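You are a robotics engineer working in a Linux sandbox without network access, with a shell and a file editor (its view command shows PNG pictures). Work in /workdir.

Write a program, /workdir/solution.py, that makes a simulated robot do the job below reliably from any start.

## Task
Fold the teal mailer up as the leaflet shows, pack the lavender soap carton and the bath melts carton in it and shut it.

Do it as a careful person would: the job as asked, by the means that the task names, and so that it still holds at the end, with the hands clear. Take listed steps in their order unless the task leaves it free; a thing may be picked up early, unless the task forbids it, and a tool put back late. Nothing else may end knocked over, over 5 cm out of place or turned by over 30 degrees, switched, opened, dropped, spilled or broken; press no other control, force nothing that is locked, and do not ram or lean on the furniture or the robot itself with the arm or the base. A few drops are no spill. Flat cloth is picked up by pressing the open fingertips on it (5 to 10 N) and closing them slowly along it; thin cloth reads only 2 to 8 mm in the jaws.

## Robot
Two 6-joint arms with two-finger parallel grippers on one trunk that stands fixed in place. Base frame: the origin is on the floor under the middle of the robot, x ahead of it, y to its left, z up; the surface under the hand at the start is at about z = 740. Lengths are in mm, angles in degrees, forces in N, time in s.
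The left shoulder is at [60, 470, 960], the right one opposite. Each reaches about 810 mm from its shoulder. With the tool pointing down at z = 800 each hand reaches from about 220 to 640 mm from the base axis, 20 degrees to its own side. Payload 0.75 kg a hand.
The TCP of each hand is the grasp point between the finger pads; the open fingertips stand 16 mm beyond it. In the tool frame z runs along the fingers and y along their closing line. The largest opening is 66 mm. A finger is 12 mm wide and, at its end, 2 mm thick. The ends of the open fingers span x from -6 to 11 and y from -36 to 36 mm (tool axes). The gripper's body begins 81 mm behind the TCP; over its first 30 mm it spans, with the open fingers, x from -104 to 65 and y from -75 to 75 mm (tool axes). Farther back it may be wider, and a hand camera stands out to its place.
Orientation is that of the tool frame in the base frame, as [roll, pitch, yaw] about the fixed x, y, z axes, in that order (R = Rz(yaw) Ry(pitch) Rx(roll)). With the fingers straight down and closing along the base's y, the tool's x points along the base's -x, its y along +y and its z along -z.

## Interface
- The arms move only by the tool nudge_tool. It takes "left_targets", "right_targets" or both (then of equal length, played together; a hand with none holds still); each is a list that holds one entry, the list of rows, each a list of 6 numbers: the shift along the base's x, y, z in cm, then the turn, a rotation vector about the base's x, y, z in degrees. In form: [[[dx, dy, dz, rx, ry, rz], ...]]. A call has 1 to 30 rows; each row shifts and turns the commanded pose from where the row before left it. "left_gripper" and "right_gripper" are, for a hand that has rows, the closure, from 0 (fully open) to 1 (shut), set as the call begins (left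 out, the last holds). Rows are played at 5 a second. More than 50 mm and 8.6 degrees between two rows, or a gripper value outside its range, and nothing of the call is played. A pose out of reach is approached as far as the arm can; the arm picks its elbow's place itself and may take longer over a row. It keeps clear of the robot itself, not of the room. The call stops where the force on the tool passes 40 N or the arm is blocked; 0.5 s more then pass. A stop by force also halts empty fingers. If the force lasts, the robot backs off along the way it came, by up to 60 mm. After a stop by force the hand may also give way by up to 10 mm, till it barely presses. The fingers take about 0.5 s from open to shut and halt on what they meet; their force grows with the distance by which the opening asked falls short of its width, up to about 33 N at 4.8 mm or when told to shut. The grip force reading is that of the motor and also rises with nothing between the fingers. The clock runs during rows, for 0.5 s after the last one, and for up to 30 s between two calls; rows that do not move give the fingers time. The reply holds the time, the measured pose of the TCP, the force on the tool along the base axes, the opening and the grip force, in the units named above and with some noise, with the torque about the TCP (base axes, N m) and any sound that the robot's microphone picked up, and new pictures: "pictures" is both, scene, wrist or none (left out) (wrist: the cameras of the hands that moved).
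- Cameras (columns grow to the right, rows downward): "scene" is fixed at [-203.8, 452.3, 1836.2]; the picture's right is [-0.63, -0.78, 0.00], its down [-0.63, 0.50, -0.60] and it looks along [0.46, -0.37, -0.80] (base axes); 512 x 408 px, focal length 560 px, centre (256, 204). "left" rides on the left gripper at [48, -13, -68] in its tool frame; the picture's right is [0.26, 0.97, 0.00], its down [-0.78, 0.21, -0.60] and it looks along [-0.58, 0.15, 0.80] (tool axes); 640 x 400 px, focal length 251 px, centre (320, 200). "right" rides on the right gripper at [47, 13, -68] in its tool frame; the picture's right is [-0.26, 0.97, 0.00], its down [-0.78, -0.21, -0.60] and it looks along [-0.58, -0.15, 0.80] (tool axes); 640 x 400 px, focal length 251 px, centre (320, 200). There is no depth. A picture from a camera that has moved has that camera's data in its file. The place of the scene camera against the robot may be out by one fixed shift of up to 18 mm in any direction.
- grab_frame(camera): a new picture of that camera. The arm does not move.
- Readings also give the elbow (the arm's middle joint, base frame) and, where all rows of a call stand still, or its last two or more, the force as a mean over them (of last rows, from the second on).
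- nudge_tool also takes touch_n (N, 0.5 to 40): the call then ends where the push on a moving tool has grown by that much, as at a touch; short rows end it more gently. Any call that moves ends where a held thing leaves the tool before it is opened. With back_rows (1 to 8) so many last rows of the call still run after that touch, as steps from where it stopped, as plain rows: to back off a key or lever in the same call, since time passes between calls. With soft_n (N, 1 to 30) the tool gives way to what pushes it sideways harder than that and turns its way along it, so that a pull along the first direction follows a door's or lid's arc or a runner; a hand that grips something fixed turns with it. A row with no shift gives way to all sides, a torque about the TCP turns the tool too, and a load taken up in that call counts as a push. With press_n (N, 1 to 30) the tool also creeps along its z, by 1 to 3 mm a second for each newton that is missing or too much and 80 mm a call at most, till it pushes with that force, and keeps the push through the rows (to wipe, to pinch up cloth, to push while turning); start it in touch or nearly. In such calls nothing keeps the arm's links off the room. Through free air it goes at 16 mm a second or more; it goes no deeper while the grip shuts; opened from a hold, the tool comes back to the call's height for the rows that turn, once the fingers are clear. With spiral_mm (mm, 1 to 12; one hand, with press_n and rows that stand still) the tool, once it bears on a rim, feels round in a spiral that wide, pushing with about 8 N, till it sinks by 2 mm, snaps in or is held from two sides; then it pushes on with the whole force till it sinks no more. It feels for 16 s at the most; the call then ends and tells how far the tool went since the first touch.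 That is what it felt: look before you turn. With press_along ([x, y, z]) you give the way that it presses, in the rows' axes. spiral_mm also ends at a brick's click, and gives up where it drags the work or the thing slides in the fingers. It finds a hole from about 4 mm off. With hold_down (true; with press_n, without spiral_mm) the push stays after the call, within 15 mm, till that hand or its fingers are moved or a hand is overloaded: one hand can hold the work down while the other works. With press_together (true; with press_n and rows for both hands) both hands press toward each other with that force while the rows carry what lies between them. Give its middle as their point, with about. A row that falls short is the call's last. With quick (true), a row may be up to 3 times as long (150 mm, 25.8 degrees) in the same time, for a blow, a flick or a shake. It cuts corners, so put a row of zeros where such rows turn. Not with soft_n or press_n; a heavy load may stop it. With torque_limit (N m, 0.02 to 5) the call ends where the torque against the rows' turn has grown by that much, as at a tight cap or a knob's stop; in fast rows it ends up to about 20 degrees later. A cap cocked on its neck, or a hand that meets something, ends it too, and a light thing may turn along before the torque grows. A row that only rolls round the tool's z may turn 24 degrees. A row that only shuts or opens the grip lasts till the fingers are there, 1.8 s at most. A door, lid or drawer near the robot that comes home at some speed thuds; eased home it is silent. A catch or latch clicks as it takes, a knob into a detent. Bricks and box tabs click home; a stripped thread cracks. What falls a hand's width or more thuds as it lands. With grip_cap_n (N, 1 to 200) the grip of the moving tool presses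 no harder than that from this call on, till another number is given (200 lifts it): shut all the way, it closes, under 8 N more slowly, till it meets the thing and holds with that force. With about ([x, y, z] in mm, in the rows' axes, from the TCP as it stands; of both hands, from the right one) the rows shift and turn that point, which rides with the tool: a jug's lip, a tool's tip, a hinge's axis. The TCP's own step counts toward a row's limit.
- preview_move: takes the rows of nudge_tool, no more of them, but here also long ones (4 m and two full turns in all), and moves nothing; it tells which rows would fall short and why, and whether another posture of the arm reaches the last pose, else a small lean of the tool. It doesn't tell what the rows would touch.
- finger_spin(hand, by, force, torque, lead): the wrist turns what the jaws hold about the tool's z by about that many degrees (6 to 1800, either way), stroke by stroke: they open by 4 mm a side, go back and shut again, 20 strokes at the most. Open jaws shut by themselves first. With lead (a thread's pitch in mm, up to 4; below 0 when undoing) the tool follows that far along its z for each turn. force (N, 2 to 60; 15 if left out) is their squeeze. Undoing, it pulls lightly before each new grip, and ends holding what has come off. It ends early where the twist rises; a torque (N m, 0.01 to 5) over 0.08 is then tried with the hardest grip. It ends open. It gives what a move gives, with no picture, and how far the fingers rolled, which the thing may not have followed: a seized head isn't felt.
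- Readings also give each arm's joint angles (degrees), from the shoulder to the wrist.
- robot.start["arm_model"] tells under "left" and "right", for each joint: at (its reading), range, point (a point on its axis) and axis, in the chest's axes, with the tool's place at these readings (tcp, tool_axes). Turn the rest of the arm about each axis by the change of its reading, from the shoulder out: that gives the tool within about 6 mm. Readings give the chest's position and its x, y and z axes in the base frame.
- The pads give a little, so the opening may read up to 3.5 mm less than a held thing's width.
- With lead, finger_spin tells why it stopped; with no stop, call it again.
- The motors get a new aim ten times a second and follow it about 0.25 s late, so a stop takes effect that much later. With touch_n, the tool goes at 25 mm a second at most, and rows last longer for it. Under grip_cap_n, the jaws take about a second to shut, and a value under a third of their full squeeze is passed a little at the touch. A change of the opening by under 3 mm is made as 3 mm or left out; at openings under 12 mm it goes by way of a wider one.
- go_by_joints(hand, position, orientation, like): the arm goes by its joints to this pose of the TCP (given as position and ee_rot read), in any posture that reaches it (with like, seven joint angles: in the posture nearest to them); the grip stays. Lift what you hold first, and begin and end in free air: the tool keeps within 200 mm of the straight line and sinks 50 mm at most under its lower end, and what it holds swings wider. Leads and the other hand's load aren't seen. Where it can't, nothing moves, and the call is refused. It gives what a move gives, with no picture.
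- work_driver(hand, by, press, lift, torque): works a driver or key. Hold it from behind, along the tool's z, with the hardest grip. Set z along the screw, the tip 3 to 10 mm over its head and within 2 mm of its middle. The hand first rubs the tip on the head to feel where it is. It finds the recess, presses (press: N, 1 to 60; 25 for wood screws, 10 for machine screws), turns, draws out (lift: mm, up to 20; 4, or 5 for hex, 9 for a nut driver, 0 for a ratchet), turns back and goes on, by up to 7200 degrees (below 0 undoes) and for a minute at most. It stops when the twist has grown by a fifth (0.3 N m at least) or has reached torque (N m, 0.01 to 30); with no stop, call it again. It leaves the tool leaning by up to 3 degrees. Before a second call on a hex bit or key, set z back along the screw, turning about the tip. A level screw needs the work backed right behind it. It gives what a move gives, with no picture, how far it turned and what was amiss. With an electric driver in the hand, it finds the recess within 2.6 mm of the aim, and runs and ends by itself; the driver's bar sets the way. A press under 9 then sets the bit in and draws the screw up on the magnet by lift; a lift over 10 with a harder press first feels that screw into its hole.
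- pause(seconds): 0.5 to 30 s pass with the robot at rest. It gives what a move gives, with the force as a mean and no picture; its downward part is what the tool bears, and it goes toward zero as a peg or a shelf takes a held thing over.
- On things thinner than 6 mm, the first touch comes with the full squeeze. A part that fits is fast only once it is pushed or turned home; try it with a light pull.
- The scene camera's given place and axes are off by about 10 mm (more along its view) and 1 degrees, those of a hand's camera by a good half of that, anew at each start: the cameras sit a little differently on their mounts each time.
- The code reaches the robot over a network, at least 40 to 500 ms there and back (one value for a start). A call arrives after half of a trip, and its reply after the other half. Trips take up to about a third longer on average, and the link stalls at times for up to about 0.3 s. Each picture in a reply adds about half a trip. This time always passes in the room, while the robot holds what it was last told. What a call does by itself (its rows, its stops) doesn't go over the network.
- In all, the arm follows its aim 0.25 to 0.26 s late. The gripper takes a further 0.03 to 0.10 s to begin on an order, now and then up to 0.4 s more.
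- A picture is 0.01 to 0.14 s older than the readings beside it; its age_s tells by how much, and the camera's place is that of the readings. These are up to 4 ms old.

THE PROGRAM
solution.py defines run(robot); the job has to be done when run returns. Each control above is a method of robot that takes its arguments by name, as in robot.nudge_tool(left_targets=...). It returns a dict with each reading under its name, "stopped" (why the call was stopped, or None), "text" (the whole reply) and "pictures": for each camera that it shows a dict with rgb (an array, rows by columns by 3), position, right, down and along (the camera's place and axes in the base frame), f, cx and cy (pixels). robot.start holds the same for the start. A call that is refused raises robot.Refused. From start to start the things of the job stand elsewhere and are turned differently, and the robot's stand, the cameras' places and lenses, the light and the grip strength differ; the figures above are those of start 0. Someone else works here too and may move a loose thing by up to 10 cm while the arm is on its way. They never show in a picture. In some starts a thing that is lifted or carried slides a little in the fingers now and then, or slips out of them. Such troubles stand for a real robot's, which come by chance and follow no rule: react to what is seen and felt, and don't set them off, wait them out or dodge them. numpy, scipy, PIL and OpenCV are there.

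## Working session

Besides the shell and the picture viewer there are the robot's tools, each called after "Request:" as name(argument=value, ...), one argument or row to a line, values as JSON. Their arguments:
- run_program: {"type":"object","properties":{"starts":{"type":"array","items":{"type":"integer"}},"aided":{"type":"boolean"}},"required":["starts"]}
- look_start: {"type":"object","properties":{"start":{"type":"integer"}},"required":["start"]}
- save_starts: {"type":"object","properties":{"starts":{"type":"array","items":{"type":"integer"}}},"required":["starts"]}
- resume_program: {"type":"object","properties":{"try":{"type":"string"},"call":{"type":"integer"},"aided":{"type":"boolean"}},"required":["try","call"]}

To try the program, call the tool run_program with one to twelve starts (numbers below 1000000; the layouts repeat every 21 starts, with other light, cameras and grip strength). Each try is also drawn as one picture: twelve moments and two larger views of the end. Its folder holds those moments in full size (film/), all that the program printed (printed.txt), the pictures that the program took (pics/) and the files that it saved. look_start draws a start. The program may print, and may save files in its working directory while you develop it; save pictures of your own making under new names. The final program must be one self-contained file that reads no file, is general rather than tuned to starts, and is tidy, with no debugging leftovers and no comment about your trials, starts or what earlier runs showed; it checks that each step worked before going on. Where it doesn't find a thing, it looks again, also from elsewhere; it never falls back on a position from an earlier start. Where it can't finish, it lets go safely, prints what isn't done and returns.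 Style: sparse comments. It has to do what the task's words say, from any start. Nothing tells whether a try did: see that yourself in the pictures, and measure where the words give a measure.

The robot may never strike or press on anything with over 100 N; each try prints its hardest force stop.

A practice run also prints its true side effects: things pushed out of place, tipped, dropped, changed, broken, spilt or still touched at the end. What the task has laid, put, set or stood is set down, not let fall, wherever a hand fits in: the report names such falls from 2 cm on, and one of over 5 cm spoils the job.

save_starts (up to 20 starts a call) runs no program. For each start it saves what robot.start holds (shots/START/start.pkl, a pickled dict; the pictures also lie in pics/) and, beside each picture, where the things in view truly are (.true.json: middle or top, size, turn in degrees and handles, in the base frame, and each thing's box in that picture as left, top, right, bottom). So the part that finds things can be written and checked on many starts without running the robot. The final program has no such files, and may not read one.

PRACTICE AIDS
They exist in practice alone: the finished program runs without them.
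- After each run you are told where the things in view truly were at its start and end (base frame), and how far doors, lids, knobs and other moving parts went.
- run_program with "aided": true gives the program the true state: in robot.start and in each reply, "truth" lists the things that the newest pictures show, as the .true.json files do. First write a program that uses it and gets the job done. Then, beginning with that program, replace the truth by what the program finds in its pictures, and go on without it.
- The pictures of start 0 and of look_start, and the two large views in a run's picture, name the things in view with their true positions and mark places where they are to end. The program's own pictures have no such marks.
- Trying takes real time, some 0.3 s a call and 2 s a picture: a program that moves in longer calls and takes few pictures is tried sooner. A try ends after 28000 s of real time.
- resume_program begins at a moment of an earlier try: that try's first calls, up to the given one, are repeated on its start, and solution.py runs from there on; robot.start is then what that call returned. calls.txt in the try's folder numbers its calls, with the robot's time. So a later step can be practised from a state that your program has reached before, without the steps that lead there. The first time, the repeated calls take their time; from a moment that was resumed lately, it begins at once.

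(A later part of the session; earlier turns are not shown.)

```bash
cd /workdir && wc -l src/*.py && cat src/f_job.py
```

```text
  121 src/a_kin.py
  193 src/b_arm.py
  102 src/c_box.py
  336 src/d_see.py
  844 src/f_job.py
 1596 total


# ---------------------------------------------------------------- the job

NEAR, MIDDLE, FAR, WORK = Mailer(315, -25, -115), Mailer(375, -27, -117), Mailer(448, -35, -80), Mailer(405, 0, -90)
DECK = vec(185, 845)
RIM = 66.0
LOOKS = np.array([(36, -6, 111, 25, 54, -44), (21, -3, 121, 59, 58, -11), (43, 3, 97, 25, 60, 34)], float)
BACKWARD = vec(40, 21, 89, 6, 63, -126)
SURVEY = np.array([(17, 34, 102, 57, 71, 111), (35, 41, 84, 6, 102, -56), (3, 12, 145, 86, 49, -56), (34, 39, 77, 33, 57, -122),
                   (39, 28, 97, 3, 25, 11), (58, 36, 98, -52, 60, -74), (74, -7, 136, -69, 54, -9), LOOKS[1]])
PRIES = (33, 6), (33, 7.5), (35, 5), (35, 9), (None, None)
FLAT = np.r_[50, 50, 20, [0.2] * len(CREASES)]


def other(hand):
    return HANDS[hand == 'left']


class Job:
    def __init__(self, robot):
        self.robot, self.body = robot, Body(robot)
        self.arms = self.body.arms
        self.sight, self.box = Sight(self.arms), None
        self.goods = Carton('lavender soap carton', (52, 76, 19), lavender), Carton('bath melts carton', (46, 70, 18), yellow)
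        self.cartons, self.grasps, self.task, self.floor = {}, {}, None, np.zeros(3)
        self.folds = dict.fromkeys(CREASES, 0.0)

    def view(self, camera):
        reply = self.robot.grab_frame(camera=camera)
        return self.sight.view(reply['pictures'][camera], self.arms.get(camera))

    def look(self, posture):
        """Pictures from all cameras, with each hand that is free in that posture."""
        for hand, arm in self.arms.items():
            if not arm.push.any() and (arm.adrift or np.abs(arm.aim - posture).max() > 1):
                self.travel(hand, Way(q=posture), 66)
        return [self.view(camera) for camera in (*HANDS, 'scene')]

    def survey(self):
        """Look at the flat blank from many sides, which tells where it is and how the arms and cameras err."""
        views = []
        for hand in HANDS:
            self.body.sync(hand, LOOKS[1])
        for k, q in enumerate(SURVEY):
            self.body.move(step=45, turn=12, grip=dict.fromkeys(HANDS, 66), **dict.fromkeys(HANDS, [Way(q=q), Way(q=q), Way()]))
            views += [self.view(camera) for camera in (*HANDS, 'scene')[:2 + k % 2]]
        for box in search(views, Mailer(0, 0, 0), range(170, 540, 20), range(-300, 301, 20), range(-180, 180, 10))[:3]:
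            self.sight.forget(views)
            box = self.sight.fit(box, FLAT, views, reaches=(40, 30, 25, 20, 15, 10, 7, 5, 3, 2, 2, 2), learn=True)
            log('survey', box.state()[:3], ints(len(v.gap) for v in views), ints(100 * v.misfit(box) for v in views))
            if max(view.misfit(box) for view in views if view.arm) < 0.08:
                self.box = box
                break
        else:
            return
        for carton in self.goods:
            if not carton.find(views, 2.2):
                self.seek(carton)
        self.cartons = dict(zip(HANDS, sorted(self.goods, key=lambda c: -c.y)))

    def locate(self, folds={}):
        """Find the mailer again after a step that should have given these folds."""
        more = self.look(BACKWARD)[:2] if any('ear' in crease for crease in folds) else []
        for posture in LOOKS:
            views = self.look(posture) + more
            box = self.sight.track(self.box.folded(self.folds), folds, views)
            record(self, box, folds, views)
            if min(box.folds[hand + ' outer'] for hand in HANDS) > 80 and box.folds['lid'] < 30:
                for carton in self.goods:
                    carton.inside = carton.lies_in(box, views) or carton.inside
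            free = [view for view in views if not view.pressed]
            if all(self.agrees(view, box) for view in free) and overlap(free, box) > 8000:
                self.box = box
                for crease, hoped in {'back': self.folds['back'], **folds}.items():
                    self.folds[crease] = hoped if abs(box.folds[crease] - hoped) < 5 else box.folds[crease]
                return
        raise Failed('the mailer does not look as it should')

    def agrees(self, view, box):
        return view.misfit(box, [carton for carton in self.goods if carton.inside]) < 0.1

    def confirm(self):
        """Before touching the mailer: is it still where it was?"""
        if not self.agrees(self.view('scene'), self.box):
            raise Failed('the mailer has moved')

    def seek(self, carton):
        """Look for a carton over both sides of the table."""
        views = []
        for x, y, camera in ((400, 330, -X), (300, 400, -X), (400, 230, X)):
            for hand, arm in self.arms.items():
                if not arm.push.any():
                    self.travel(hand, Way(vec(x, y * SIDE[hand], 980), aim_tool(-Z + 0.3 * X, camera + SIDE[hand] * Y)), 66)
            views += [self.view(camera) for camera in (*HANDS, 'scene')]
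            if carton.find(views, 2.2):
                return
        if not carton.find(views, 8):
            raise Failed(f'the {carton.name} was not found')

    def tool(self, hand, tilt, bearing, camera):
        """Tool axes: leaning by tilt toward the hand's own side (bearing 0), the lid (90) or the robot (-90)."""
        out = -SIDE[hand] * self.box.U
        back = sin(tilt) * (cos(bearing) * out + sin(bearing) * self.box.V) + cos(tilt) * Z
        return aim_tool(-back, cos(camera) * out + sin(camera) * self.box.V)

    def spot(self, hand, u, v, w=0.0, panel='base', folds=()):
        """A point of the mailer, with u counted toward that hand's side."""
        name = panel if panel in PANELS else f'{hand} {panel}'
        folds = {n if n in PANELS else f'{hand} {n}': a for n, a in dict(folds).items()}
        return self.box.folded(folds).at(-SIDE[hand] * u, v, w, name)

    def go(self, hand, ways, width=None, step=12, squeeze=200):
        """Play one hand's waypoints; if the other holds the mailer down, it braces against their pushes."""
        paths, holder = {hand: ways if isinstance(ways, list) else [ways]}, self.arms[other(hand)]
        pushes = [way.push * vec(1, 1, 0) for way in paths[hand]]
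        if holder.push[2] < -12 and (np.any(pushes) or np.any(holder.push[:2])):
            paths[holder.hand] = [Way(push=holder.push[2] * Z - 0.8 * push) for push in pushes]
        self.body.move(step=step, grip=None if width is None else {hand: width}, squeeze=squeeze, **paths)

    def wait(self, seconds):
        self.body.take(self.robot.pause(seconds=seconds))

    def room(self, hand, postures):
        """How clear the hand is of the mailer, the other hand, the table and the deck in each posture."""
        balls = [self.arms[hand].balls(q) for q in postures]
        centres, radii = np.vstack([c for c, _ in balls]), np.concatenate([r for _, r in balls])
        theirs, their_radii = self.arms[other(hand)].balls(self.arms[other(hand)].q)
        free = np.min([centres[:, 2] - TABLE, (np.linalg.norm(centres[:, None] - theirs, axis=2) - their_radii).min(1),
                       np.linalg.norm(np.maximum(centres[:, [0, 2]] - DECK, 0), axis=1), self.box.distance(centres)], axis=0)
        return (free - radii).reshape(len(postures), -1).min(1)

    def travel(self, hand, way, width=None, then=()):
        """Swing through free air to a waypoint, by a detour if the straight way is not clear."""
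        arm, best = self.arms[hand], None
        if arm.adrift or arm.miss() > 8:
            arm.bias = np.zeros(6)
            self.body.sync(hand, arm.q)
        ends = arm.aim, arm.posture(way)
        enough = min(20, *(self.room(hand, ends) - 3))
        for back, out, up in ((0, 0, 0), (0, 0, 50), (0, 70, 30), (30, 70, 90), (30, 150, 60), (80, 150, 140)):
            shift = vec(-back, out * SIDE[hand], up)
            stops = [arm.solve(arm.pose(q)[0] + shift, arm.pose(q)[1], q)[0] for q in ends if up] + [ends[1]]
            room = self.room(hand, np.vstack([np.linspace(a, b, 14) for a, b in zip([ends[0]] + stops, stops)])).min()
            if best is None or room > best[0]:
                best = room, stops
            if room >= enough:
                break
        if best[0] < enough: log('   tight travel', hand, round(best[0]), round(enough))  # dev
        self.body.move(step=45, turn=12, grip=None if width is None else {hand: width},
                       **{hand: [Way(q=q, point=way.point) for q in best[1]] + list(then)})

    def withdraw(self, hand, distance=60, out=0, width=None):
        """Take the hand back along its fingers and up, then out to its side."""
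        arm = self.arms[hand]
        p, R = arm.pose(arm.aim)
        back, unwind = p + 8 * Z - distance * R[:, 2], SIDE[hand] * (arm.aim[5] - np.clip(arm.aim[5], -155, 155))
        self.go(hand, [Way(p + 8 * Z), Way(back), Way(back - out * SIDE[hand] * self.box.U, R @ rot(Z, unwind))], width, 25)

    def let_go(self):
        """Whatever was going on: stop pushing, let go and take both hands away."""
        for hand, arm in self.arms.items():
            grasp = self.grasps.pop(hand, None)
            if grasp and self.holds(hand, self.cartons[hand]):
                self.put_back(hand, grasp)
            if self.box is None or (not arm.push.any() and self.room(hand, [arm.q])[0] > 25):
                continue
            if arm.adrift:
                self.body.sync(hand, arm.q)
            self.go(hand, Way(), min(arm.width + 14, 66))
            for distance in (70, 35, 0):
                try:
                    self.withdraw(hand, distance)
                    break
                except Failed:
                    self.body.sync(hand, arm.q)

    def fold(self, hand, crease):
        return self.box.folds[crease if crease in PANELS else f'{hand} {crease}']

    def plant(self, hand, p, force, point=TIP):
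        """Set a fingertip down from just above and press; gives the place where it bears."""
        arm = self.arms[hand]
        self.go(hand, Way(p + 7 * Z, point=point), step=8)
        self.body.settle(hand, within=1.5)
        for depth in (0, 2, 4, 6, 8, 11):
            self.go(hand, [Way(p - depth * Z, point=point), Way(push=-min(force, 6) * Z, point=point)], step=4)
            at = arm.pose(point=point)[0]
            if arm.force[2] > 3.5 and at[2] > p[2] - depth - 0.3:
                break
        else:
            raise Failed(f'the {hand} hand found nothing to press on')
        arm.aim = arm.solve(at, arm.pose(arm.aim)[1], arm.aim, point)[0]
        if force > 6:
            self.go(hand, Way(push=-force * Z, point=point))
        return at

    def hold(self, hand, u, v, tilt, bearing, camera, force=18, height=CARD, lean=0):
        """Press the mailer to the table with the fingertips, and see where it then lies."""
        R = self.tool(hand, tilt, bearing, camera)
        p = self.spot(hand, u, v, height)
        self.travel(hand, Way(p + 20 * Z - 85 * R[:, 2], R), 0)
        self.confirm()
        self.go(hand, Way(p + 20 * Z), step=40)
        self.plant(hand, p + 2.5 * sin(tilt) * Z, force)
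        if lean:
            self.lean(hand, lean)
        self.locate()
        if np.linalg.norm(self.spot(hand, u, v, height) - p) > 15:
            raise Failed('the mailer has moved')

    def drag(self, goal, grips, tools):
        """Slide the mailer to a new place under a fingertip of each hand."""
        start, force = self.box, 9
        for h in HANDS:
            p, R = start.at(*grips[h]), tools[h]
            self.travel(h, Way(p + 20 * Z - 85 * R[:, 2], R), 0, [Way(p + 20 * Z)])
        self.confirm()
        first = {h: self.plant(h, start.at(*grips[h]) + 2.5 * Z, force) for h in HANDS}
        paths = {h: [] for h in HANDS}
        for t in np.linspace(0, 1, 5)[1:]:
            box = Mailer(start.x + (goal.x - start.x) * t, start.y + (goal.y - start.y) * t, start.yaw + wrap(goal.yaw - start.yaw) * t)
            turn = box.R @ start.R.T
            for h, path in paths.items():
                p = box.at(0, 0) + turn @ (first[h] - start.at(0, 0))
                path.append(Way(p, tools[h], force * (0.6 * unit(p - (path[-1].p if path else first[h]) + 1e-6) - Z)))
        self.body.move(step=14, **paths)
        show(self.body, 'dragged', *HANDS)
        self.body.move(**{h: Way(push=-3 * Z) for h in HANDS})
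        ends = {h: self.arms[h].pose() for h in HANDS}
        was, now = first['left'] - first['right'], ends['left'][0] - ends['right'][0]
        turn = np.degrees(np.arctan2(cross(was, now)[2], was @ now))
        p = (ends['left'][0] + ends['right'][0]) / 2 + rot(Z, turn) @ (start.at(0, 0) - (first['left'] + first['right']) / 2)
        self.box = Mailer(p[0], p[1], start.yaw + turn, start.folds)
        self.body.move(step=25, **{h: [Way(p + 8 * Z), Way(p + 20 * Z - 85 * R[:, 2])] for h, (p, R) in ends.items()})

    def bring(self, goal):
        """Drag the flat blank toward the goal, as far as one stroke can turn it."""
        inside = np.argwhere(cv2.distanceTransform((CHART[::8, ::8] >= 0).astype('u1'), cv2.DIST_L2, 5) > 11)[::5, ::-1] * 2.0 - 300
        turn, grips = wrap(goal.yaw - self.box.yaw), {}
        if abs(turn) > 55:
            yaw = self.box.yaw + 55 * np.sign(turn)
            span = inside @ rot(Z, yaw)[:2, :2].T
            goal = Mailer(*(vec(365, 0) - (span.min(0) + span.max(0)) / 2), yaw)
        places = np.array([inside @ box.R[:2, :2].T + (box.x, box.y) for box in (self.box, goal)])
        for h in HANDS:
            best = places.mean(1, keepdims=True) * (0, 0.8) + (370, 140 * SIDE[h])
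            grips[h] = *inside[(np.sum((places - best) ** 2, 2) + 20 * np.maximum(290 - places[..., 0], 0) ** 2).sum(0).argmin()], CARD
        self.drag(goal, grips, {h: aim_tool(-Z - 0.25 * SIDE[h] * Y, SIDE[h] * Y - X) for h in HANDS})

    def shift(self, goal):
        """Drag the mailer, with its back wall up, by its side flaps or its finished side walls."""
        tools = {h: aim_tool(-Z - 0.25 * SIDE[h] * Y + 0.05 * self.box.V, SIDE[h] * (Y - self.box.U)) for h in HANDS}
        self.drag(goal, {h: (-SIDE[h] * 90, -15, RIM) if self.fold(h, 'outer') > 80 else (-SIDE[h] * 180, -8, CARD) for h in HANDS}, tools)

    def slide(self, hand, shift):
        """Take the mailer along under the fingertip that holds it."""
        arm = self.arms[hand]
        self.go(hand, Way(push=-9 * Z))
        self.go(hand, [Way(push=5 * unit(shift) - 9 * Z), Way(arm.pose(arm.aim)[0] + shift, push=5 * unit(shift) - 9 * Z), Way(push=-3 * Z)], step=16)
        self.box = Mailer(self.box.x + shift[0], self.box.y + shift[1], self.box.yaw, self.box.folds)

    def pry(self, hand, edge, out, pivot, axis, camera, angle, force):
        """Raise a flat panel's edge by friction and ease it back, so that it keeps a bend."""
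        arm, holder, width = self.arms[hand], self.arms[other(hand)], 24
        R = aim_tool(-cos(11) * Z - sin(11) * out, camera)
        point, along = finger(R, out, width), np.cross(Z, out)
< truncated lines 275-569 >
...ide wall does not stay up')
        if loose and self.fold(hand, 'back') < 84:
            self.right_wall(hand, 'back')
        self.roll_wall(hand)
        self.withdraw(other(hand), 80, 130)

    def hold_wall(self, hand):
        """Take the side wall between the fingers and hold it down."""
        R = rot(self.box.U, 30) @ self.tool(hand, 0, 0, 90)
        p = self.spot(hand, 89.5, 0, 51)
        self.travel(hand, Way(p - 60 * R[:, 2], R), 40, [Way(p)])
        self.go(hand, Way(), 0)
        self.wait(0.5)
        show(self.body, f'wall {self.arms[hand].width}', hand)
        self.go(hand, Way(push=-15 * Z))

    def leave_wall(self, hand):
        self.go(hand, Way())
        self.go(hand, Way(), 36)
        self.withdraw(hand, 60, 130)

    def fold_tuck(self, hand):
        """Take the tuck flap by its faces from the side and turn it over."""
        side = -SIDE[hand] * self.box.U

        def way(angle, back=0):
            box = self.box.folded({'tuck': angle})
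            up = box.frame('tuck')[1][:, 1]
            R = aim_tool(-cos(8) * side - sin(8) * up, up)
            return Way(box.at(-SIDE[hand] * 54, 265, CARD / 2, 'tuck') - back * R[:, 2], R)
        rest = self.box.folds['tuck']
        self.travel(hand, way(rest, 50), 50, [way(rest)])
        self.go(hand, Way(), 0)
        self.wait(0.5)
        show(self.body, f'pinched {self.arms[hand].width}', hand)
        self.go(hand, [way(a) for a in np.linspace(rest, 128, 7)[1:]])
        self.wait(5)
        show(self.body, 'turned', hand)
        self.go(hand, [way(a) for a in (110, 92, 74)])
        self.go(hand, Way(), 30)
        self.go(hand, way(74, 100), step=20)

    def fold_wing(self, hand):
        """Push the lid's wing round with one finger and squeeze it against the lid with both."""
        front, side = -self.box.V, -SIDE[hand] * self.box.U

        def way(angle, width, bearing, force=0.0, gap=0.5, u=124):
            R = self.tool(hand, 68, bearing, 180)
            w = self.bend(hand, 'wing', u, 170, {'wing': angle}, R, force, gap)
            w.point = finger(R, front, width)
            return w
        self.travel(hand, way(self.box.folds[hand + ' wing'], 64, 10, 0, 24), 64)
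        for angle, bearing, force in ((20, 10, 2.5), (45, 8, 3), (70, 4, 3), (95, 0, 3.5), (120, 0, 5), (135, 0, 6)):
            self.go(hand, way(angle, 64, bearing, force, u=121))
            show(self.body, 'round', hand)
        for width, u, force in ((31, 53, 4), (21, 48, 2), (12, 46, 0.5)):
            R = self.tool(hand, 68, 0, 180)
            self.go(hand, Way(self.spot(hand, u, 174, width / 2, 'lid'), R, -force * side), width)
            show(self.body, f'squeeze {self.arms[hand].width}', hand)
        self.wait(6)
        self.go(hand, Way(self.spot(hand, 54, 174, 9, 'lid')), 26)
        self.go(hand, Way(self.spot(hand, 70, 176, 11, 'lid')), 34)
        show(self.body, 'half out', hand)
        self.go(hand, [Way(self.spot(hand, 100, 178, 12, 'lid')), Way(self.spot(hand, 170, 190, 13, 'lid'))], step=15)

    def fold_flaps(self, hand):
        self.hold_wall(other(hand))
        self.locate()
        if self.fold(hand, 'tuck') < 55:
            self.fold_tuck(hand)
            self.locate({'tuck': 72})
        if self.fold(hand, 'wing') < 86:
            self.fold_wing(hand)
        self.leave_wall(other(hand))

    def shut(self, hand):
        """Straddle the lid's front edge, which keeps the tuck flap turned in, and bring the lid down."""
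        def way(lid, tuck, width, gap=0.5, force=0.0):
            R = rot(self.box.U, 0.42 * lid) @ self.tool(hand, 36 - 0.25 * lid, 0, 0)
            w = self.bend(hand, 'tuck', -6, 256, {'lid': lid, 'tuck': tuck}, R, 0, gap)
            return Way(w.p, R, -force * self.box.folded({'lid': lid}).frame('lid')[1][:, 1], finger(R, -self.box.V, width))
        self.hold(other(hand), 90.5, -4, 41, 0, 96, 20, RIM)
        show(self.body, 'held', other(hand))
        lid, tuck = self.box.folds['lid'], self.box.folds['tuck']
        self.travel(hand, way(lid, tuck, 46, 22), 46)
        for a, t, width, force in ((lid, tuck, 46, 1), (lid, 98, 40, 4), (lid + 5, 114, 31, 6), (20, 116, 28, 6), (35, 116, 27, 6), (50, 116, 27, 6),
                                   (58, 116, 27, 6), (64, 116, 27, 5), (68, 114, 28, 4)):
            self.go(hand, way(a, t, width, 0.5, force), width)
            show(self.body, f'shut {a:.0f} w{self.arms[hand].width}', hand)
        R = rot(self.box.U, -4) @ self.tool(hand, 20, 0, 0)
        for a, width in ((72, 36), (80, 48), (90, 48)):
            point = finger(R, self.box.V, width)
            self.go(hand, Way(self.spot(hand, -6, 207, 0, 'lid', {'lid': a}), R, -3 * Z, point), width)
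            show(self.body, 'down', hand)
        for f in (7, 10, 14):
            self.go(hand, Way(push=-f * Z, point=point))
            show(self.body, 'press', hand)
        self.withdraw(other(hand), 60, 80)
        self.withdraw(hand, 60, 150)

    def pick(self, hand, carton, plan):
        """Look at the carton from just above it and grip it. The plan gives the grasp for where it then lies."""
        arm, grasp = self.arms[hand], plan()
        for _ in range(5):
            self.travel(hand, Way(grasp.p - 80 * grasp.R[:, 2], grasp.R), 66)
            self.body.settle(hand, within=2)
            if not carton.find([self.view(hand)], 2.2) and not carton.find([self.view('scene')], 2.2):
                self.seek(carton)
                self.travel(hand, Way(q=LOOKS[0]))
            grasp, (p, R) = plan(), arm.pose()
            log('   carton', vec(carton.x, carton.y, carton.yaw), grasp.p - p - 80 * R[:, 2])
            if np.linalg.norm(grasp.p - p - 80 * R[:, 2]) > 20 or np.linalg.norm(log_rot(grasp.R @ R.T)) > 0.3:
                continue
            self.go(hand, Way(grasp.p + 28 * Z, grasp.R))
            self.body.settle(hand)
            if carton.stays(self.view(hand)):
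                self.go(hand, grasp, step=10)
                self.go(hand, Way(), 0, squeeze=9)
                self.wait(0.7)
                show(self.body, f'gripped {arm.width}', hand)
                if self.holds(hand, carton):
                    self.grasps[hand] = grasp
                    return grasp
                self.go(hand, Way(), 66)
            log('   MISSED')
            self.go(hand, Way(grasp.p + 60 * Z))
        raise Failed(f'the {carton.name} could not be gripped')

    def holds(self, hand, carton):
        return -5 < self.arms[hand].width - carton.size[0] < 3

    def carry(self, hand, carton, ways, step):
        self.body.move(step=step, turn=10, **{hand: ways})
        if not self.holds(hand, carton):
            raise Failed(f'the {carton.name} slipped out')

    def put_back(self, hand, grasp):
        arm = self.arms[hand]
        if arm.adrift:
            self.body.sync(hand, arm.q)
        self.go(hand, Way(np.maximum(arm.pose()[0], (0, -999, TABLE + 105))))
        self.travel(hand, Way(grasp.p + 100 * Z, grasp.R), None, [Way(grasp.p + 18 * Z)])
        self.set_down(hand, grasp.p, 66)
        self.withdraw(hand, 75)

    def set_down(self, hand, p, width):
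        self.body.settle(hand, within=1.5)
        self.go(hand, Way(p), step=6)
        show(self.body, 'down', hand)
        self.go(hand, Way(), width)
        self.grasps.pop(hand, None)

    def park(self, hand):
        """Set this hand's carton down at the side, out of the way of the folding."""
        arm, carton = self.arms[hand], self.cartons[hand]
        lift = 25 if self.box.folds['back'] < 10 else 105
        spots = np.array([(350, y * SIDE[hand], TABLE + 6) for y in range(410, 511, 20)])
        goal = Way(spots[np.argmax(np.minimum(self.box.distance(spots), 65))])

        def plan():
            p, long = vec(carton.x, carton.y, TABLE + 6), rot(Z, carton.yaw)[:, 1]
            home = unit((vec(60, 470 * SIDE[hand], 0) - p) * (1, 1, 0))
            for lean in (0, 0.2, 0.4, 0.6):
                for camera in sorted((long, -long), key=lambda c: -c @ home):
                    R = aim_tool(-Z - lean * (0.6 * long * (home @ long) + 0.4 * home), camera)
                    for yaw in (90 + 40 * SIDE[hand], -90 + 40 * SIDE[hand]):
                        goal.R = rot(Z, yaw - carton.yaw) @ R
                        try:
                            q = np.array([arm.posture(Way(at, axes)) for at, axes in (
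                                (p, R), (p - 80 * R[:, 2], R), (p + lift * Z, R), (goal.p, goal.R), (goal.p + lift * Z, goal.R))])
                        except Failed:
                            continue
                        if np.abs(q[:, 5]).max() < 160 and q[:, 1].max() < 65 and q[:, 2].min() > 20:
                            return Way(p, R)
            raise Failed(f'the {carton.name} is out of reach')
        grasp = self.pick(hand, carton, plan)
        self.carry(hand, carton, [Way(grasp.p + 10 * Z), Way(grasp.p + lift * Z)], 15)
        ends = arm.aim, arm.posture(Way(goal.p + lift * Z, goal.R))
        ways = [Way(grasp.p + (goal.p - grasp.p) * t + lift * Z, arm.pose(ends[0] + (ends[1] - ends[0]) * t)[1]) for t in np.linspace(0, 1, 7)[1:]]
        self.carry(hand, carton, ways + [Way(goal.p + 18 * Z)], 25)
        self.set_down(hand, goal.p - Z, 66)
        self.withdraw(hand, 75)
        if not carton.find([self.view(hand)], 2.2):
            self.seek(carton)

    def pack(self, hand):
        """Lay this hand's carton on the floor of the box, on its own side."""
        carton, side = self.cartons[hand], -SIDE[hand] * self.box.U
        there = rot(self.box.U, 10) @ self.tool(hand, 0, 0, 90)

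        def plan():
            R = min((rot(Z, carton.yaw - self.box.yaw + flip) @ there for flip in (0, 180)), key=lambda R: np.linalg.norm(log_rot(R @ there.T)))
            return Way(vec(carton.x, carton.y, TABLE + 6) - 4 * unit(R[:, 0] * vec(1, 1, 0)), R)
        p, goal = self.pick(hand, carton, plan).p, self.spot(hand, 56 - carton.size[0] / 2, -3, CARD + 6)
        first = self.cartons[other(hand)]
        if first.inside and (goal - (first.x, first.y, 0)) @ side < 45:
            goal = goal + first.size[2] * Z
        self.carry(hand, carton, [Way(p + 15 * Z), Way(p + 105 * Z)], 20)
        over = Way(goal + 95 * Z - 20 * self.box.V, there)
        self.carry(hand, carton, [Way(q=self.arms[hand].posture(Way(over.p + 110 * side - 25 * self.box.V, there))), over], 30)
        self.body.settle(hand)
        show(self.body, 'over', hand)
        self.carry(hand, carton, [Way(goal + 70 * Z - 2 * self.box.V), Way(goal + 22 * Z)], 12)
        self.set_down(hand, goal, carton.size[0] + 7)
        self.go(hand, [Way(goal + 30 * Z), Way(goal + 85 * Z - 15 * self.box.V), Way(goal + 95 * Z - 30 * self.box.V + 140 * side)], step=20)

    def lies_at(self, goal, within):
        return abs(wrap(goal.yaw - self.box.yaw)) < within / 2.2 and np.linalg.norm(self.box.at(0, 0) - goal.at(0, 0)) < within

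    def move_to(self, goal, within):
        """Drag the mailer, stroke by stroke, to where the next step needs it."""
        flat = self.box.folds['back'] < 20
        for _ in range(7 if flat else 3):
            if self.lies_at(goal, within) or any(20 < self.fold(hand, 'outer') <= 80 for hand in HANDS):
                return
            (self.bring if flat else self.shift)(goal)
            self.locate({} if flat else {'back': min(self.folds['back'], 73)})
            show(self.body, '== moved')

    def achieve(self, task, step, done, folds={}, place=None, tries=3):
        """Try a step until the pictures show it done. A place is a goal for the mailer and how near it has to lie."""
        self.task, trouble = task, 'it did not work out'
        for attempt in range(tries):
            if done():
                break
            expected = {}
            try:
                if place:
                    self.move_to(place[0], 9 if attempt else place[1])
                expected = folds
                step()
            except (Failed, self.robot.Refused) as error:
                log('TROUBLE', task, repr(error))
                trouble = error
                self.let_go()
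            if self.box:
                self.locate(expected)
            show(self.body, '== ' + task)
        if not done():
            raise Failed(trouble)
        checkpoint(self.body, task)

    def achieve_folds(self, task, step, hand, place, **folds):
        """The same for creases, each given with the least fold that will do and the fold to expect."""
        folds = {n if n in PANELS else f'{hand} {n}'.replace('_', ' '): limits for n, limits in folds.items()}
        self.achieve(task, lambda: step(hand), lambda: all(self.box.folds[n] > least for n, (least, _) in folds.items()),
                     {n: expected for n, (_, expected) in folds.items()}, place)

    def parked(self, hand):
        carton = self.cartons[hand]
        return abs(carton.x - 350) < 25 and carton.y * SIDE[hand] > 390 and abs(wrap(2 * (carton.yaw - 90 - 40 * SIDE[hand]))) < 30

    def do(self):
        self.achieve('find the mailer and the cartons', self.survey, lambda: self.cartons)
        for hand in HANDS:
            self.achieve(f'move the {self.cartons[hand].name} aside', lambda: self.park(hand), lambda: self.parked(hand))
        self.achieve_folds('raise the back wall', self.raise_back, 'right', (NEAR, 15), back=(25, 40))
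        self.achieve_folds('bend the front wall', self.start_front, 'right', (MIDDLE, 26), front=(13, 23))
        self.achieve_folds('crease the back wall', self.crease_back, 'right', (MIDDLE, 28), back=(78, 88))
        self.achieve_folds('raise the front wall', self.raise_front, 'right', (FAR, 19), front=(38, 52))
        self.achieve_folds('crease the front wall', self.crease_front, 'right', (FAR, 30), front=(78, 90))
        for hand, within in zip(HANDS, (12, 20)):
            self.achieve_folds(f'fold the {hand} ears in', self.fold_ears, hand, (WORK, within), back_ear=(60, 82), front_ear=(60, 82))
        for hand in HANDS[::-1]:
            self.achieve_folds(f'roll the {hand} side wall', self.fold_side, hand, (WORK, 20), outer=(82, 90), top=(70, 90), inner=(70, 90))
        for hand in HANDS:
            self.achieve(f'pack the {self.cartons[hand].name}', lambda: self.pack(hand), lambda: self.cartons[hand].inside, place=(WORK, 22))
        for hand in HANDS[::-1]:
            self.achieve_folds(f'fold in the tuck flap and the {hand} wing', self.fold_flaps, hand, (WORK, 24), tuck=(55, 72), wing=(86, 97))
        self.achieve_folds('shut the lid', self.shut, 'left', (WORK, 24), lid=(84, 90))


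def run(robot):
    job = Job(robot)
    try:
        job.do()
        print('The mailer is folded up, packed and shut.')
    except (Failed, robot.Refused) as error:
        print(f'Not done: {job.task} ({error}), and the steps after it.')
        try:
            job.let_go()
        except (Failed, robot.Refused) as error:
            print(f'The hands could not be taken clear ({error}).')
```

```bash
cd /workdir && cat dev/dry2.py && cat dev/final.py
```

```text
import sys
mode=sys.argv[1]; N=int(sys.argv[2]); sys.argv=['x','0','NOTHING']
exec(open('/workdir/dev/dry.py').read())
def why(e): return ' '.join(f'{f.name}:{f.lineno}' for f in traceback.extract_tb(e.__traceback__) if 'f_job' in f.filename and f.name not in('go',))
bad=0
for i in range(N):
    NOTES.clear()
    if mode=='bring':
        j=make(Mailer(rng.uniform(250,420),rng.uniform(-190,190),rng.uniform(-180,180)),{},0,0); c=j.box.corners()
        if c[:,0].min()<95 or c[:,0].max()>680: continue
        tag=j.box.state()[:3].round(); f=lambda:j.move_to(NEAR,15)
    else:
        h=HANDS[i%2]; j=make(WORK,B,10,4) if mode=='pack' else make(Mailer(320,0,-90),{},40,30); c=j.cartons[h]
        while 1:
            if mode=='pack':
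                a=rng.uniform(0,360); c.x,c.y,c.yaw=350+105*cos(a)*rng.random()**.5,SIDE[h]*rng.choice([410,410,430,470])+105*sin(a)*rng.random()**.5,rng.uniform(-180,180)
            else: c.x,c.y,c.yaw=rng.uniform(250,650),SIDE[h]*rng.uniform(40,560),rng.uniform(-180,180)
            if j.box.distance(np.array([[c.x,c.y,TABLE]]))[0]>45: break
        tag=h,vec(c.x,c.y,c.yaw).round(); f=lambda:getattr(j,mode)(h)
    try: f(); j.locate()
    except Failed as e: bad+=1; print(tag,why(e),str(e)[-50:])
    if NOTES: print(tag,NOTES)
print(mode,bad,'of',N)
# final.py [out]: builds the clean, self-contained program from src
import sys,glob,re,ast
head='"""Fold the teal mailer up, pack the two cartons in it and shut it."""\n'
src=head+''.join(open(f).read() for f in sorted(glob.glob('/workdir/src/*.py')))
src=''.join(l for l in src.splitlines(True) if not re.match(r'\s*(show|snap|log|record|checkpoint|cheat)\(',l) and not l.rstrip().endswith('# dev'))
tree=ast.parse(src)
assert not re.search(r'\b(show|snap|log|record|checkpoint|cheat|ints|truth|open)\(',src)
names={n.id for n in ast.walk(tree) if isinstance(n,ast.Name) and isinstance(n.ctx,ast.Load)}|{n.attr for n in ast.walk(tree) if isinstance(n,ast.Attribute) and isinstance(n.ctx,ast.Load)}
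for f in ast.walk(tree):
    if isinstance(f,ast.FunctionDef):
        if f.name not in names and f.name not in('run','__init__'): print('unused function',f.name)
        used={n.id for n in ast.walk(f) if isinstance(n,ast.Name) and isinstance(n.ctx,ast.Load)}
        for n in {n.id for n in ast.walk(f) if isinstance(n,ast.Name) and isinstance(n.ctx,ast.Store)}|{a.arg for a in f.args.args}:
            if n not in used and n not in('_','self'): print('unused',f.name,n)
    if isinstance(f,(ast.Name,ast.Attribute)) and isinstance(f.ctx,ast.Store):
        n=f.id if isinstance(f,ast.Name) else f.attr
        if n not in names and n!='_': print('never read',n)
open(sys.argv[1] if len(sys.argv)>1 else '/workdir/solution.py','w').write(src); print(len(src.splitlines()),'lines, widest',max(map(len,src.splitlines())))
```

```bash
cd /workdir && sed -n 270,572p src/f_job.py
```

```text
        edge = edge * vec(1, 1, 0) + TABLE * Z

        def way(turn, push, back=0):
            p = self.floor + pivot + rot(axis, turn) @ (edge + back * out - pivot)
            return Way(p, rot(axis, 0.85 * turn) @ R, push * rot(axis, 0.7 * turn) @ inward, point)
        self.travel(hand, Way(edge + 6 * out + 45 * Z, R, point=point), width)
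        self.floor = Z * (self.plant(hand, edge + 6 * out, 5, point) - edge)[2]
        self.go(hand, Way(edge + self.floor - out, push=7 * inward - 4 * Z, point=point))
        self.go(hand, Way(push=force * inward - 2 * Z, point=point))
        log('   edge felt', round((arm.pose(point=point)[0] - edge) @ out, 1))
        edge = edge + out * np.clip((arm.pose(point=point)[0] - edge) @ out, -5, 4)
        self.go(hand, [way(angle / 2, force), way(angle, force)], step=5)
        self.wait(4)
        slip = (way(angle, 0).p - arm.pose(point=point)[0]) @ rot(axis, angle) @ out
        show(self.body, f'pried {angle} slip {slip:.1f} floor {self.floor[2]:.1f}', hand)
        eased = [way(0.6 * angle - 3, force), way(0.6 * angle - 3, 0, 3)] if slip < 7 else [way(angle, 0, 3)]
        away = edge + 12 * out + Z * (eased[-1].p - edge + 5)[2]
        self.go(hand, eased + [Way(away, R, point=point)], step=6)
        self.go(hand, Way(away + 10 * out + 50 * Z, point=point), step=25)

    def hook(self, hand, edge, out, R, depth, width=0, point=TIP):
        """Bring a fingertip down before a raised edge; gives the waypoint under that edge."""
        self.travel(hand, Way(edge + 16 * out + 30 * Z, R, point=point), width, [Way(edge + 10 * out + 3.5 * Z, point=point)])
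        self.body.settle(hand)
        show(self.body, 'low', hand)
        return Way(edge - depth * out + 3.5 * Z, point=point)

    def bend(self, hand, panel, u, v, folds, R, force=0.0, gap=1.0):
        """Waypoint with the shut tips against the outside of a panel that is folded so far."""
        p, inward = self.spot(hand, u, v, -gap, panel, folds), self.spot(hand, u, v, 1 - gap, panel, folds)
        steep = max(0.0, (p - inward)[2] - 0.3) * 4 * (panel in ('front', 'lid'))
        return Way(np.maximum(p, (0, -999, TABLE + 8)), R, force * unit(inward - p - steep * Z))

    def crease(self, hand, way, seconds):
        """Push on till the tips have come to the waypoint, and give the crease time to set."""
        arm, force = self.arms[hand], np.linalg.norm(way.push)
        inward = way.push / force
        for _ in range(5):
            short = (way.p - arm.pose()[0]) @ inward
            log('      short', round(short, 1), round(force, 1))
            if short < 1.5:
                break
            force += min(0.3 * short, 1.5)
            self.go(hand, Way(push=force * inward))
        self.wait(seconds)
        show(self.body, f'crease {force:.1f} short {(way.p - arm.pose()[0]) @ inward:.1f}', hand)

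    def raise_back(self, hand):
        self.hold(other(hand), 10, -30, 42, 0, 90)
        for angle, force in PRIES:
            box, side = self.box, -SIDE[hand] * self.box.U
            if self.spot(hand, 77, 255, 0, 'tuck')[2] > TABLE + 11:
                break
            if angle is None:
                raise Failed('the lid does not come off the table')
            out = cos(20) * box.V + sin(20) * side
            self.pry(hand, self.spot(hand, 102, 215.6), out, box.at(0, 56.3), box.U, side - sin(20) * out, angle, force)
            self.locate({'back': 6})

        R = self.tool(hand, 59, 0, -90)
        point = finger(R, -Z, 66)
        ways = [self.hook(hand, self.spot(hand, 77, 255) + self.floor, side, R, 15, 66, point)]
        for angle in (20, 40, 65, 90, 65, 42):
            R = aim_tool(self.tool(hand, 68, angle / 6, 0)[:, 2], rot(box.U, 0.75 * angle) @ -box.V)
            ways.append(Way(self.spot(hand, 58, 250, -3, 'lid', {'back': angle, 'lid': 7}), R, point=point))
        self.go(hand, ways[:5], step=16)
        self.wait(2)
        show(self.body, '90', hand)
        self.go(hand, ways[5:] + [Way(ways[-1].p + 45 * side + 15 * Z, point=point)], step=22)
        show(self.body, 'rel', hand)
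        self.slide(other(hand), 60 * X)
        self.withdraw(other(hand))

    def crease_back(self, hand):
        def way(angle, u, v, gap, tilt, bearing=0, force=1.5):
            return self.bend(hand, 'lid', u, v, {'back': angle, 'lid': max(v - 120, 0) / 16}, self.tool(hand, tilt, bearing, bearing - 90), force, gap)
        self.hold(other(hand), 150, 10, 42, 8, 90)
        rest = self.box.folds['back']
        self.go(hand, [way(rest - 8, 125, 250, 10, 70, 0, 0), way(rest - 8, 60, 250, 10, 70, 0, 0)], 0, step=22)
        ways = [way(60, 55, 250, 8, 70), way(78, 55, 245, 6, 68, 15), way(93, 50, 195, 2, 60, 45), way(104, 40, 140, 2, 52, 52, 2),
                way(116, 30, 108, 2, 44, 45, 4), way(135, 25, 105, 2, 33, 35, 5.5), way(153, 25, 104, 2, 22, 30, 11)]
        self.go(hand, ways, step=16)
        self.crease(hand, ways[-1], 6)
        self.go(hand, [Way(w.p, w.R) for w in ways[-2:2:-1]] + [way(74, 50, 150, 3, 56, 55, 0), way(66, 190, 165, 3, 45, 30, 0)], step=22)
        self.withdraw(other(hand))

    def start_front(self, hand):
        """Bend the front crease by holding the front wall down and tipping all the rest up by the tuck flap."""
        self.hold(other(hand), 20, -84, 14, 8, 90)
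        box, side = self.box, -SIDE[hand] * self.box.U
        up = box.frame('tuck')[1][:, 1]
        p, R = self.spot(hand, 56, 252, CARD / 2, 'tuck'), aim_tool(-cos(34) * side - sin(34) * up, -up)
        pivot = box.at(0, -56.3, CARD / 2)

        def way(angle):
            turn = rot(box.U, angle)
            return Way(pivot + turn @ (p - pivot), turn @ R)
        self.travel(hand, Way(p - 55 * R[:, 2], R), 66, [way(0)])
        self.go(hand, Way(), 0)
        self.wait(0.5)
        show(self.body, f'pinched {self.arms[hand].width}', hand)
        self.go(hand, [way(a) for a in (12, 25, 38, 51)], step=18)
        self.wait(4)
        show(self.body, 'tipped', hand)
        self.go(hand, [way(38), way(25)], step=18)
        show(self.body, 'eased', hand)
        self.withdraw(other(hand), 70, 60)
        self.go(hand, [way(14), way(0)], step=18)
        show(self.body, 'down', hand)
        self.go(hand, Way(), 66)
        self.go(hand, Way(p - 70 * R[:, 2]), step=20)

    def raise_front(self, hand):
        self.hold(other(hand), 27, -4, 27, -18, 90, 20, lean=5)
        R = self.tool(hand, 42, -90, 0)
        point = finger(R, -Z, 66)
        ways = [self.hook(hand, self.spot(hand, 62, -116, 3), -self.box.V, R, 14, 66, point)]
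        ways[0].push = 1.5 * self.box.V
        for angle, v, gap, force in ((35, -105, 7, 3), (55, -101, 3, 3.5), (75, -100, 1, 4.5), (98, -100, 1, 5)):
            ways.append(self.bend(hand, 'front', 62, v, {'front': angle}, R, force, gap))
            ways[-1].point = point
        for w in ways:
            self.go(hand, w, step=9)
            show(self.body, 'carry', hand)
        self.wait(2)
        self.go(hand, [Way(w.p, point=point) for w in ways[-2:1:-1]] + [Way(self.spot(hand, 70, -112, 30), point=point),
                                                                        Way(self.spot(hand, 90, -118, 90), point=point)], step=18)
        self.lean(other(hand), -5)
        self.withdraw(other(hand), 70)

    def crease_front(self, hand):
        def way(angle, tilt, force=0.0, gap=4.0):
            return self.bend(hand, 'front', -28, -100, {'front': angle}, self.tool(hand, tilt, -90, -90), force, gap)
        self.hold(other(hand), 102, 22, 41, 0, 96)
        first = way(self.box.folds['front'], 36, 0, 22)
        self.travel(hand, Way(first.p - 45 * first.R[:, 2], first.R), 0, [first])
        ways = [way(70, 36, 3, 8), way(88, 36, 4), way(105, 36, 5), way(122, 37, 6), way(138, 38, 6.5), way(157, 38, 11)]
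        for w in ways:
            self.go(hand, w, step=9)
            show(self.body, 'carry', hand)
        self.crease(hand, ways[-1], 6)
        self.go(hand, [Way(w.p, w.R) for w in ways[-2::-1]] + [Way(self.spot(hand, -20, -85, 95)), Way(self.spot(hand, 130, -85, 110))], step=16)
        self.withdraw(other(hand), 90)

    def right_wall(self, hand, wall):
        """Nudge the front wall, or the back wall by the tuck flap, upright again."""
        if wall == 'back':
            rest, R = self.box.folds['back'], self.tool(hand, 70, -6, -96)
            upright = 86 - 0.4 * max(self.fold(hand, 'wing'), 0)
            ways = [self.bend(hand, 'lid', u, 250, {wall: angle, 'lid': lid}, R, force, gap) for u, angle, lid, force, gap in (
                (135, rest - 6, 0, 0, 10), (58, rest - 6, 0, 0, 10), (58, upright, 7, 0.7, 4))]
        else:
            R = self.tool(hand, 56, -22, -36)
            ways = [self.bend(hand, wall, u, -100, {wall: angle}, R, force, 4) for u, angle, force in ((150, 62, 0), (78, 62, 0), (78, 99, 1.5))]
        self.travel(hand, ways[0], 0, ways[1:2])
        self.go(hand, [ways[2], ways[2]], step=14)
        show(self.body, 'nudge', hand)
        self.go(hand, [ways[1], ways[0]], step=18)
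        self.folds[wall] = 88
        self.box = self.box.folded({wall: 88})

    def hold_floor(self, hand, lean=0):
        self.hold(hand, 44, -8, 18, -30, 90, lean=lean)

    def lean(self, hand, degrees):
        """Rock the holding hand toward the lid, whose wings then stand back from the ears."""
        arm = self.arms[hand]
        self.go(hand, Way(R=rot(self.box.U, -degrees) @ arm.pose(arm.aim)[1], push=arm.push))

    def fold_ear(self, hand, wall):
        s, ear = (1 if wall == 'back' else -1), wall + ' ear'
        first, last = (10, -20) if s > 0 else (-10, 5)

        def way(angle, force=0.0, gap=2.0, u=131):
            bearing = first + (last - first) * np.clip(angle / 110, 0, 1)
            R = self.tool(hand, 50 - angle / 35, bearing, 90 if s > 0 else bearing + min(angle, 0) / 2.5)
            return self.bend(hand, ear, u, 86 if s > 0 else -73 - min(max(angle - 50, 0) / 4, 12), {ear: angle}, R, force, gap)
        rest = min(self.fold(hand, ear), -20 if s > 0 else -38)
        self.travel(hand, way(rest, 0, 16, 175), 0, [way(rest, 0, 16)])
        ways = [way(rest, 0, 6), way(rest / 2, 0.5, 5), way(5, 1, 5), way(30, 1.5, 5), way(60, 1.5), way(90, 2), way(115, 2), way(138, 2)]
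        self.go(hand, ways)
        self.crease(hand, ways[-1], 6)
        self.go(hand, [way(115), way(90), way(65), Way(self.spot(hand, 175, 15 * s, 75))], step=18)

    def fold_ears(self, hand):
        self.hold_floor(other(hand), 24)
        for wall in ('back', 'front'):
            if self.fold(hand, wall + ' ear') < 60:
                self.fold_ear(hand, wall)
        self.lean(other(hand), -24)
        self.withdraw(other(hand), 80, 130)

    def wall_tool(self, hand, tilt, lean=None):
        lean = np.interp(tilt, (11, 18, 25, 32), (28, 26, 19, 14)) if lean is None else lean
        return rot(self.box.U, lean) @ self.tool(hand, tilt, 0, -90)

    def raise_side(self, hand):
        for angle, force in PRIES:
            side = -SIDE[hand] * self.box.U
            if self.spot(hand, 225, 0, 0, 'inner')[2] > TABLE + 11:
                break
            if angle is None:
                raise Failed('the side flap does not come off the table')
            self.pry(hand, self.spot(hand, 225, -8), side, self.spot(hand, 156, 0), np.cross(side, Z), self.box.V, angle + 11, force + 0.5)
            self.locate({f'{hand} top': 4, f'{hand} inner': 16})
        R = self.wall_tool(hand, 60, 0)
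        point = finger(R, -Z, 66)
        ways = [self.hook(hand, self.spot(hand, 223, -10) + self.floor, side, R, 38, 66, point)]
        for angle in (8, 25, 45, 65, 86):
            p = self.spot(hand, 178, -10, -1, 'inner', {'outer': angle, 'top': 20, 'inner': 3})
            ways.append(Way(p + self.floor, self.wall_tool(hand, 62 - angle / 4, angle / 5), point=point))
        for w in ways:
            self.go(hand, w, step=14)
            show(self.body, 'up', hand)
        self.wait(1)
        self.go(hand, [ways[-2], ways[-3], Way(ways[-3].p + 12 * side - 10 * Z, point=point),
                       Way(ways[-3].p + 75 * side + 50 * Z, point=point), Way(ways[-3].p + 115 * side + 25 * Z, point=point)], step=25)
        show(self.body, 'let go', hand)

    def roll_wall(self, hand):
        """Roll the side wall over the ears with one finger while the other keeps it upright, then pinch its foot."""
        arm, side = self.arms[hand], -SIDE[hand] * self.box.U
        rest, bent = self.fold(hand, 'outer'), self.fold(hand, 'top') + self.fold(hand, 'inner')

        def tool(tilt, twist=0):
            return rot(self.box.U, 7) @ self.tool(hand, tilt, 0, 90 + twist)

        def way(outer, turn, u, width, tilt, force=0.0, gap=0.5):
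            top = np.clip(turn - min(max(bent, 22), 40), 4, 92)
            w = self.bend(hand, 'inner', u, -10, {'outer': outer, 'top': top, 'inner': turn - top}, tool(tilt, 0.49 * (outer - 90)), force, gap)
            w.point = finger(w.R, -side, width)
            return w

        def behind(outer, width, tilt, force=0.0, gap=0.5):
            w = self.bend(hand, 'outer', 156, -10, {'outer': outer}, tool(tilt, 2.8 * (20 - tilt)), force, gap)
            w.point = finger(w.R, side, width) - 10 * Z
            return w
        if bent < 65:
            start = way(rest, bent, 173, 44, 18)
            start.p += 6 * Z + side * (max((self.spot(hand, 225, 0, 0, 'inner') - start.p) @ side, 0) + 26)
            self.travel(hand, Way(start.p + 30 * Z + 10 * side, start.R, point=start.point), 44, [start])
            ways = [way(max(rest, 72), bent, 173, 44, 20, 1, 2), way(90, bent, 173, 44, 21, 2, 1), way(90, bent + 22, 173, 44, 21, 7, 1),
                    way(90, 72, 173, 44, 21, 9, 1), way(90, 88, 174, 44, 21, 10, 1)]
            steps = (108, 175, 29, 20, 10), (122, 178, 27, 17, 8)
        else:
            start = behind(rest, 58, 30, 0, 7)
            self.travel(hand, Way(start.p + 50 * Z + 10 * side, start.R, point=start.point), 58)
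            ways = [start, behind((rest + 90) / 2, 58, 26, 2), behind(90, 58, 20, 2)]
            steps = (108, 177, 29, 20, 6), (122, 178, 27, 17, 8)
        for w in ways:
            self.go(hand, w, step=12)
            show(self.body, 'over', hand)
        for turn, u, width, tilt, force in steps + ((134, 190, 31, 12, 4), (143, 204, 37, 9, 3), (150, 214, 37, 6, 2)):
            self.go(hand, way(90, turn, u, width, tilt, force), width, step=8)
            show(self.body, f'roll {turn} w{self.arms[hand].width}', hand)
            lag = arm.pose()[0] - arm.pose(arm.aim)[0]
            if lag @ side > 10.5 or lag[2] > 9:
                raise Failed('the side wall jams')
        for width, z, tilt in ((28, 14, 2), (18, 16, 0)):
            self.go(hand, Way(self.spot(hand, 94.6 - width / 2, -10, z), tool(tilt)), width)
            show(self.body, f'shut w{self.arms[hand].width}', hand)
        clicks = self.body.clicks
        for squeeze in (8, 12, 16):
            self.go(hand, Way(self.spot(hand, 89.5, -10, 22), tool(-1)), 16)
            self.go(hand, Way(), 0, squeeze=squeeze)
            self.wait(0.7)
            show(self.body, f'pinched w{self.arms[hand].width}', hand)
            for z in (16, 8):
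                self.go(hand, Way(self.spot(hand, 89.5, -10, z), push=-1.3 * squeeze * Z), squeeze=squeeze, step=4)
                show(self.body, f'drawn w{self.arms[hand].width}', hand)
            self.go(hand, Way(push=-4 * Z))
            self.go(hand, Way(push=-4 * Z), 12)
            show(self.body, f'loose w{self.arms[hand].width}', hand)
            if self.body.clicks > clicks + 1:
                break
        self.go(hand, Way(), 26)
        self.go(hand, [Way(self.spot(hand, 90, -10, 50)), Way(self.spot(hand, 90, -10, 90))], step=16)
        self.go(hand, Way(self.spot(hand, 89, -12, 88), rot(self.box.U, 14) @ self.tool(hand, -1, 0, 25)), 0)
        self.plant(hand, self.spot(hand, 89, -12, 68), 19)
        show(self.body, f'seated {self.body.clicks}', hand)
        self.withdraw(hand, 60, 110)

    def fold_side(self, hand):
        self.hold_floor(other(hand))
        loose = self.fold(other(hand), 'outer') < 80
        if loose and (self.fold(hand, 'outer') < 28 or self.fold(hand, 'front') < 82):
            self.right_wall(hand, 'front')
        for _ in range(2):
            if self.fold(hand, 'outer') < 28:
                self.raise_side(hand)
                self.locate({f'{hand} outer': 43})
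        if self.fold(hand, 'outer') < 28:
            raise Failed('the side wall does not stay up')
        if loose and self.fold(hand, 'back') < 84:
            self.right_wall(hand, 'back')
        self.roll_wall(hand)
        self.withdraw(other(hand), 80, 130)

    def hold_wall(self, hand):
        """Take the side wall between the fingers and hold it down."""
        R = rot(self.box.U, 30) @ self.tool(hand, 0, 0, 90)
        p = self.spot(hand, 89.5, 0, 51)
        self.travel(hand, Way(p - 60 * R[:, 2], R), 40, [Way(p)])
```

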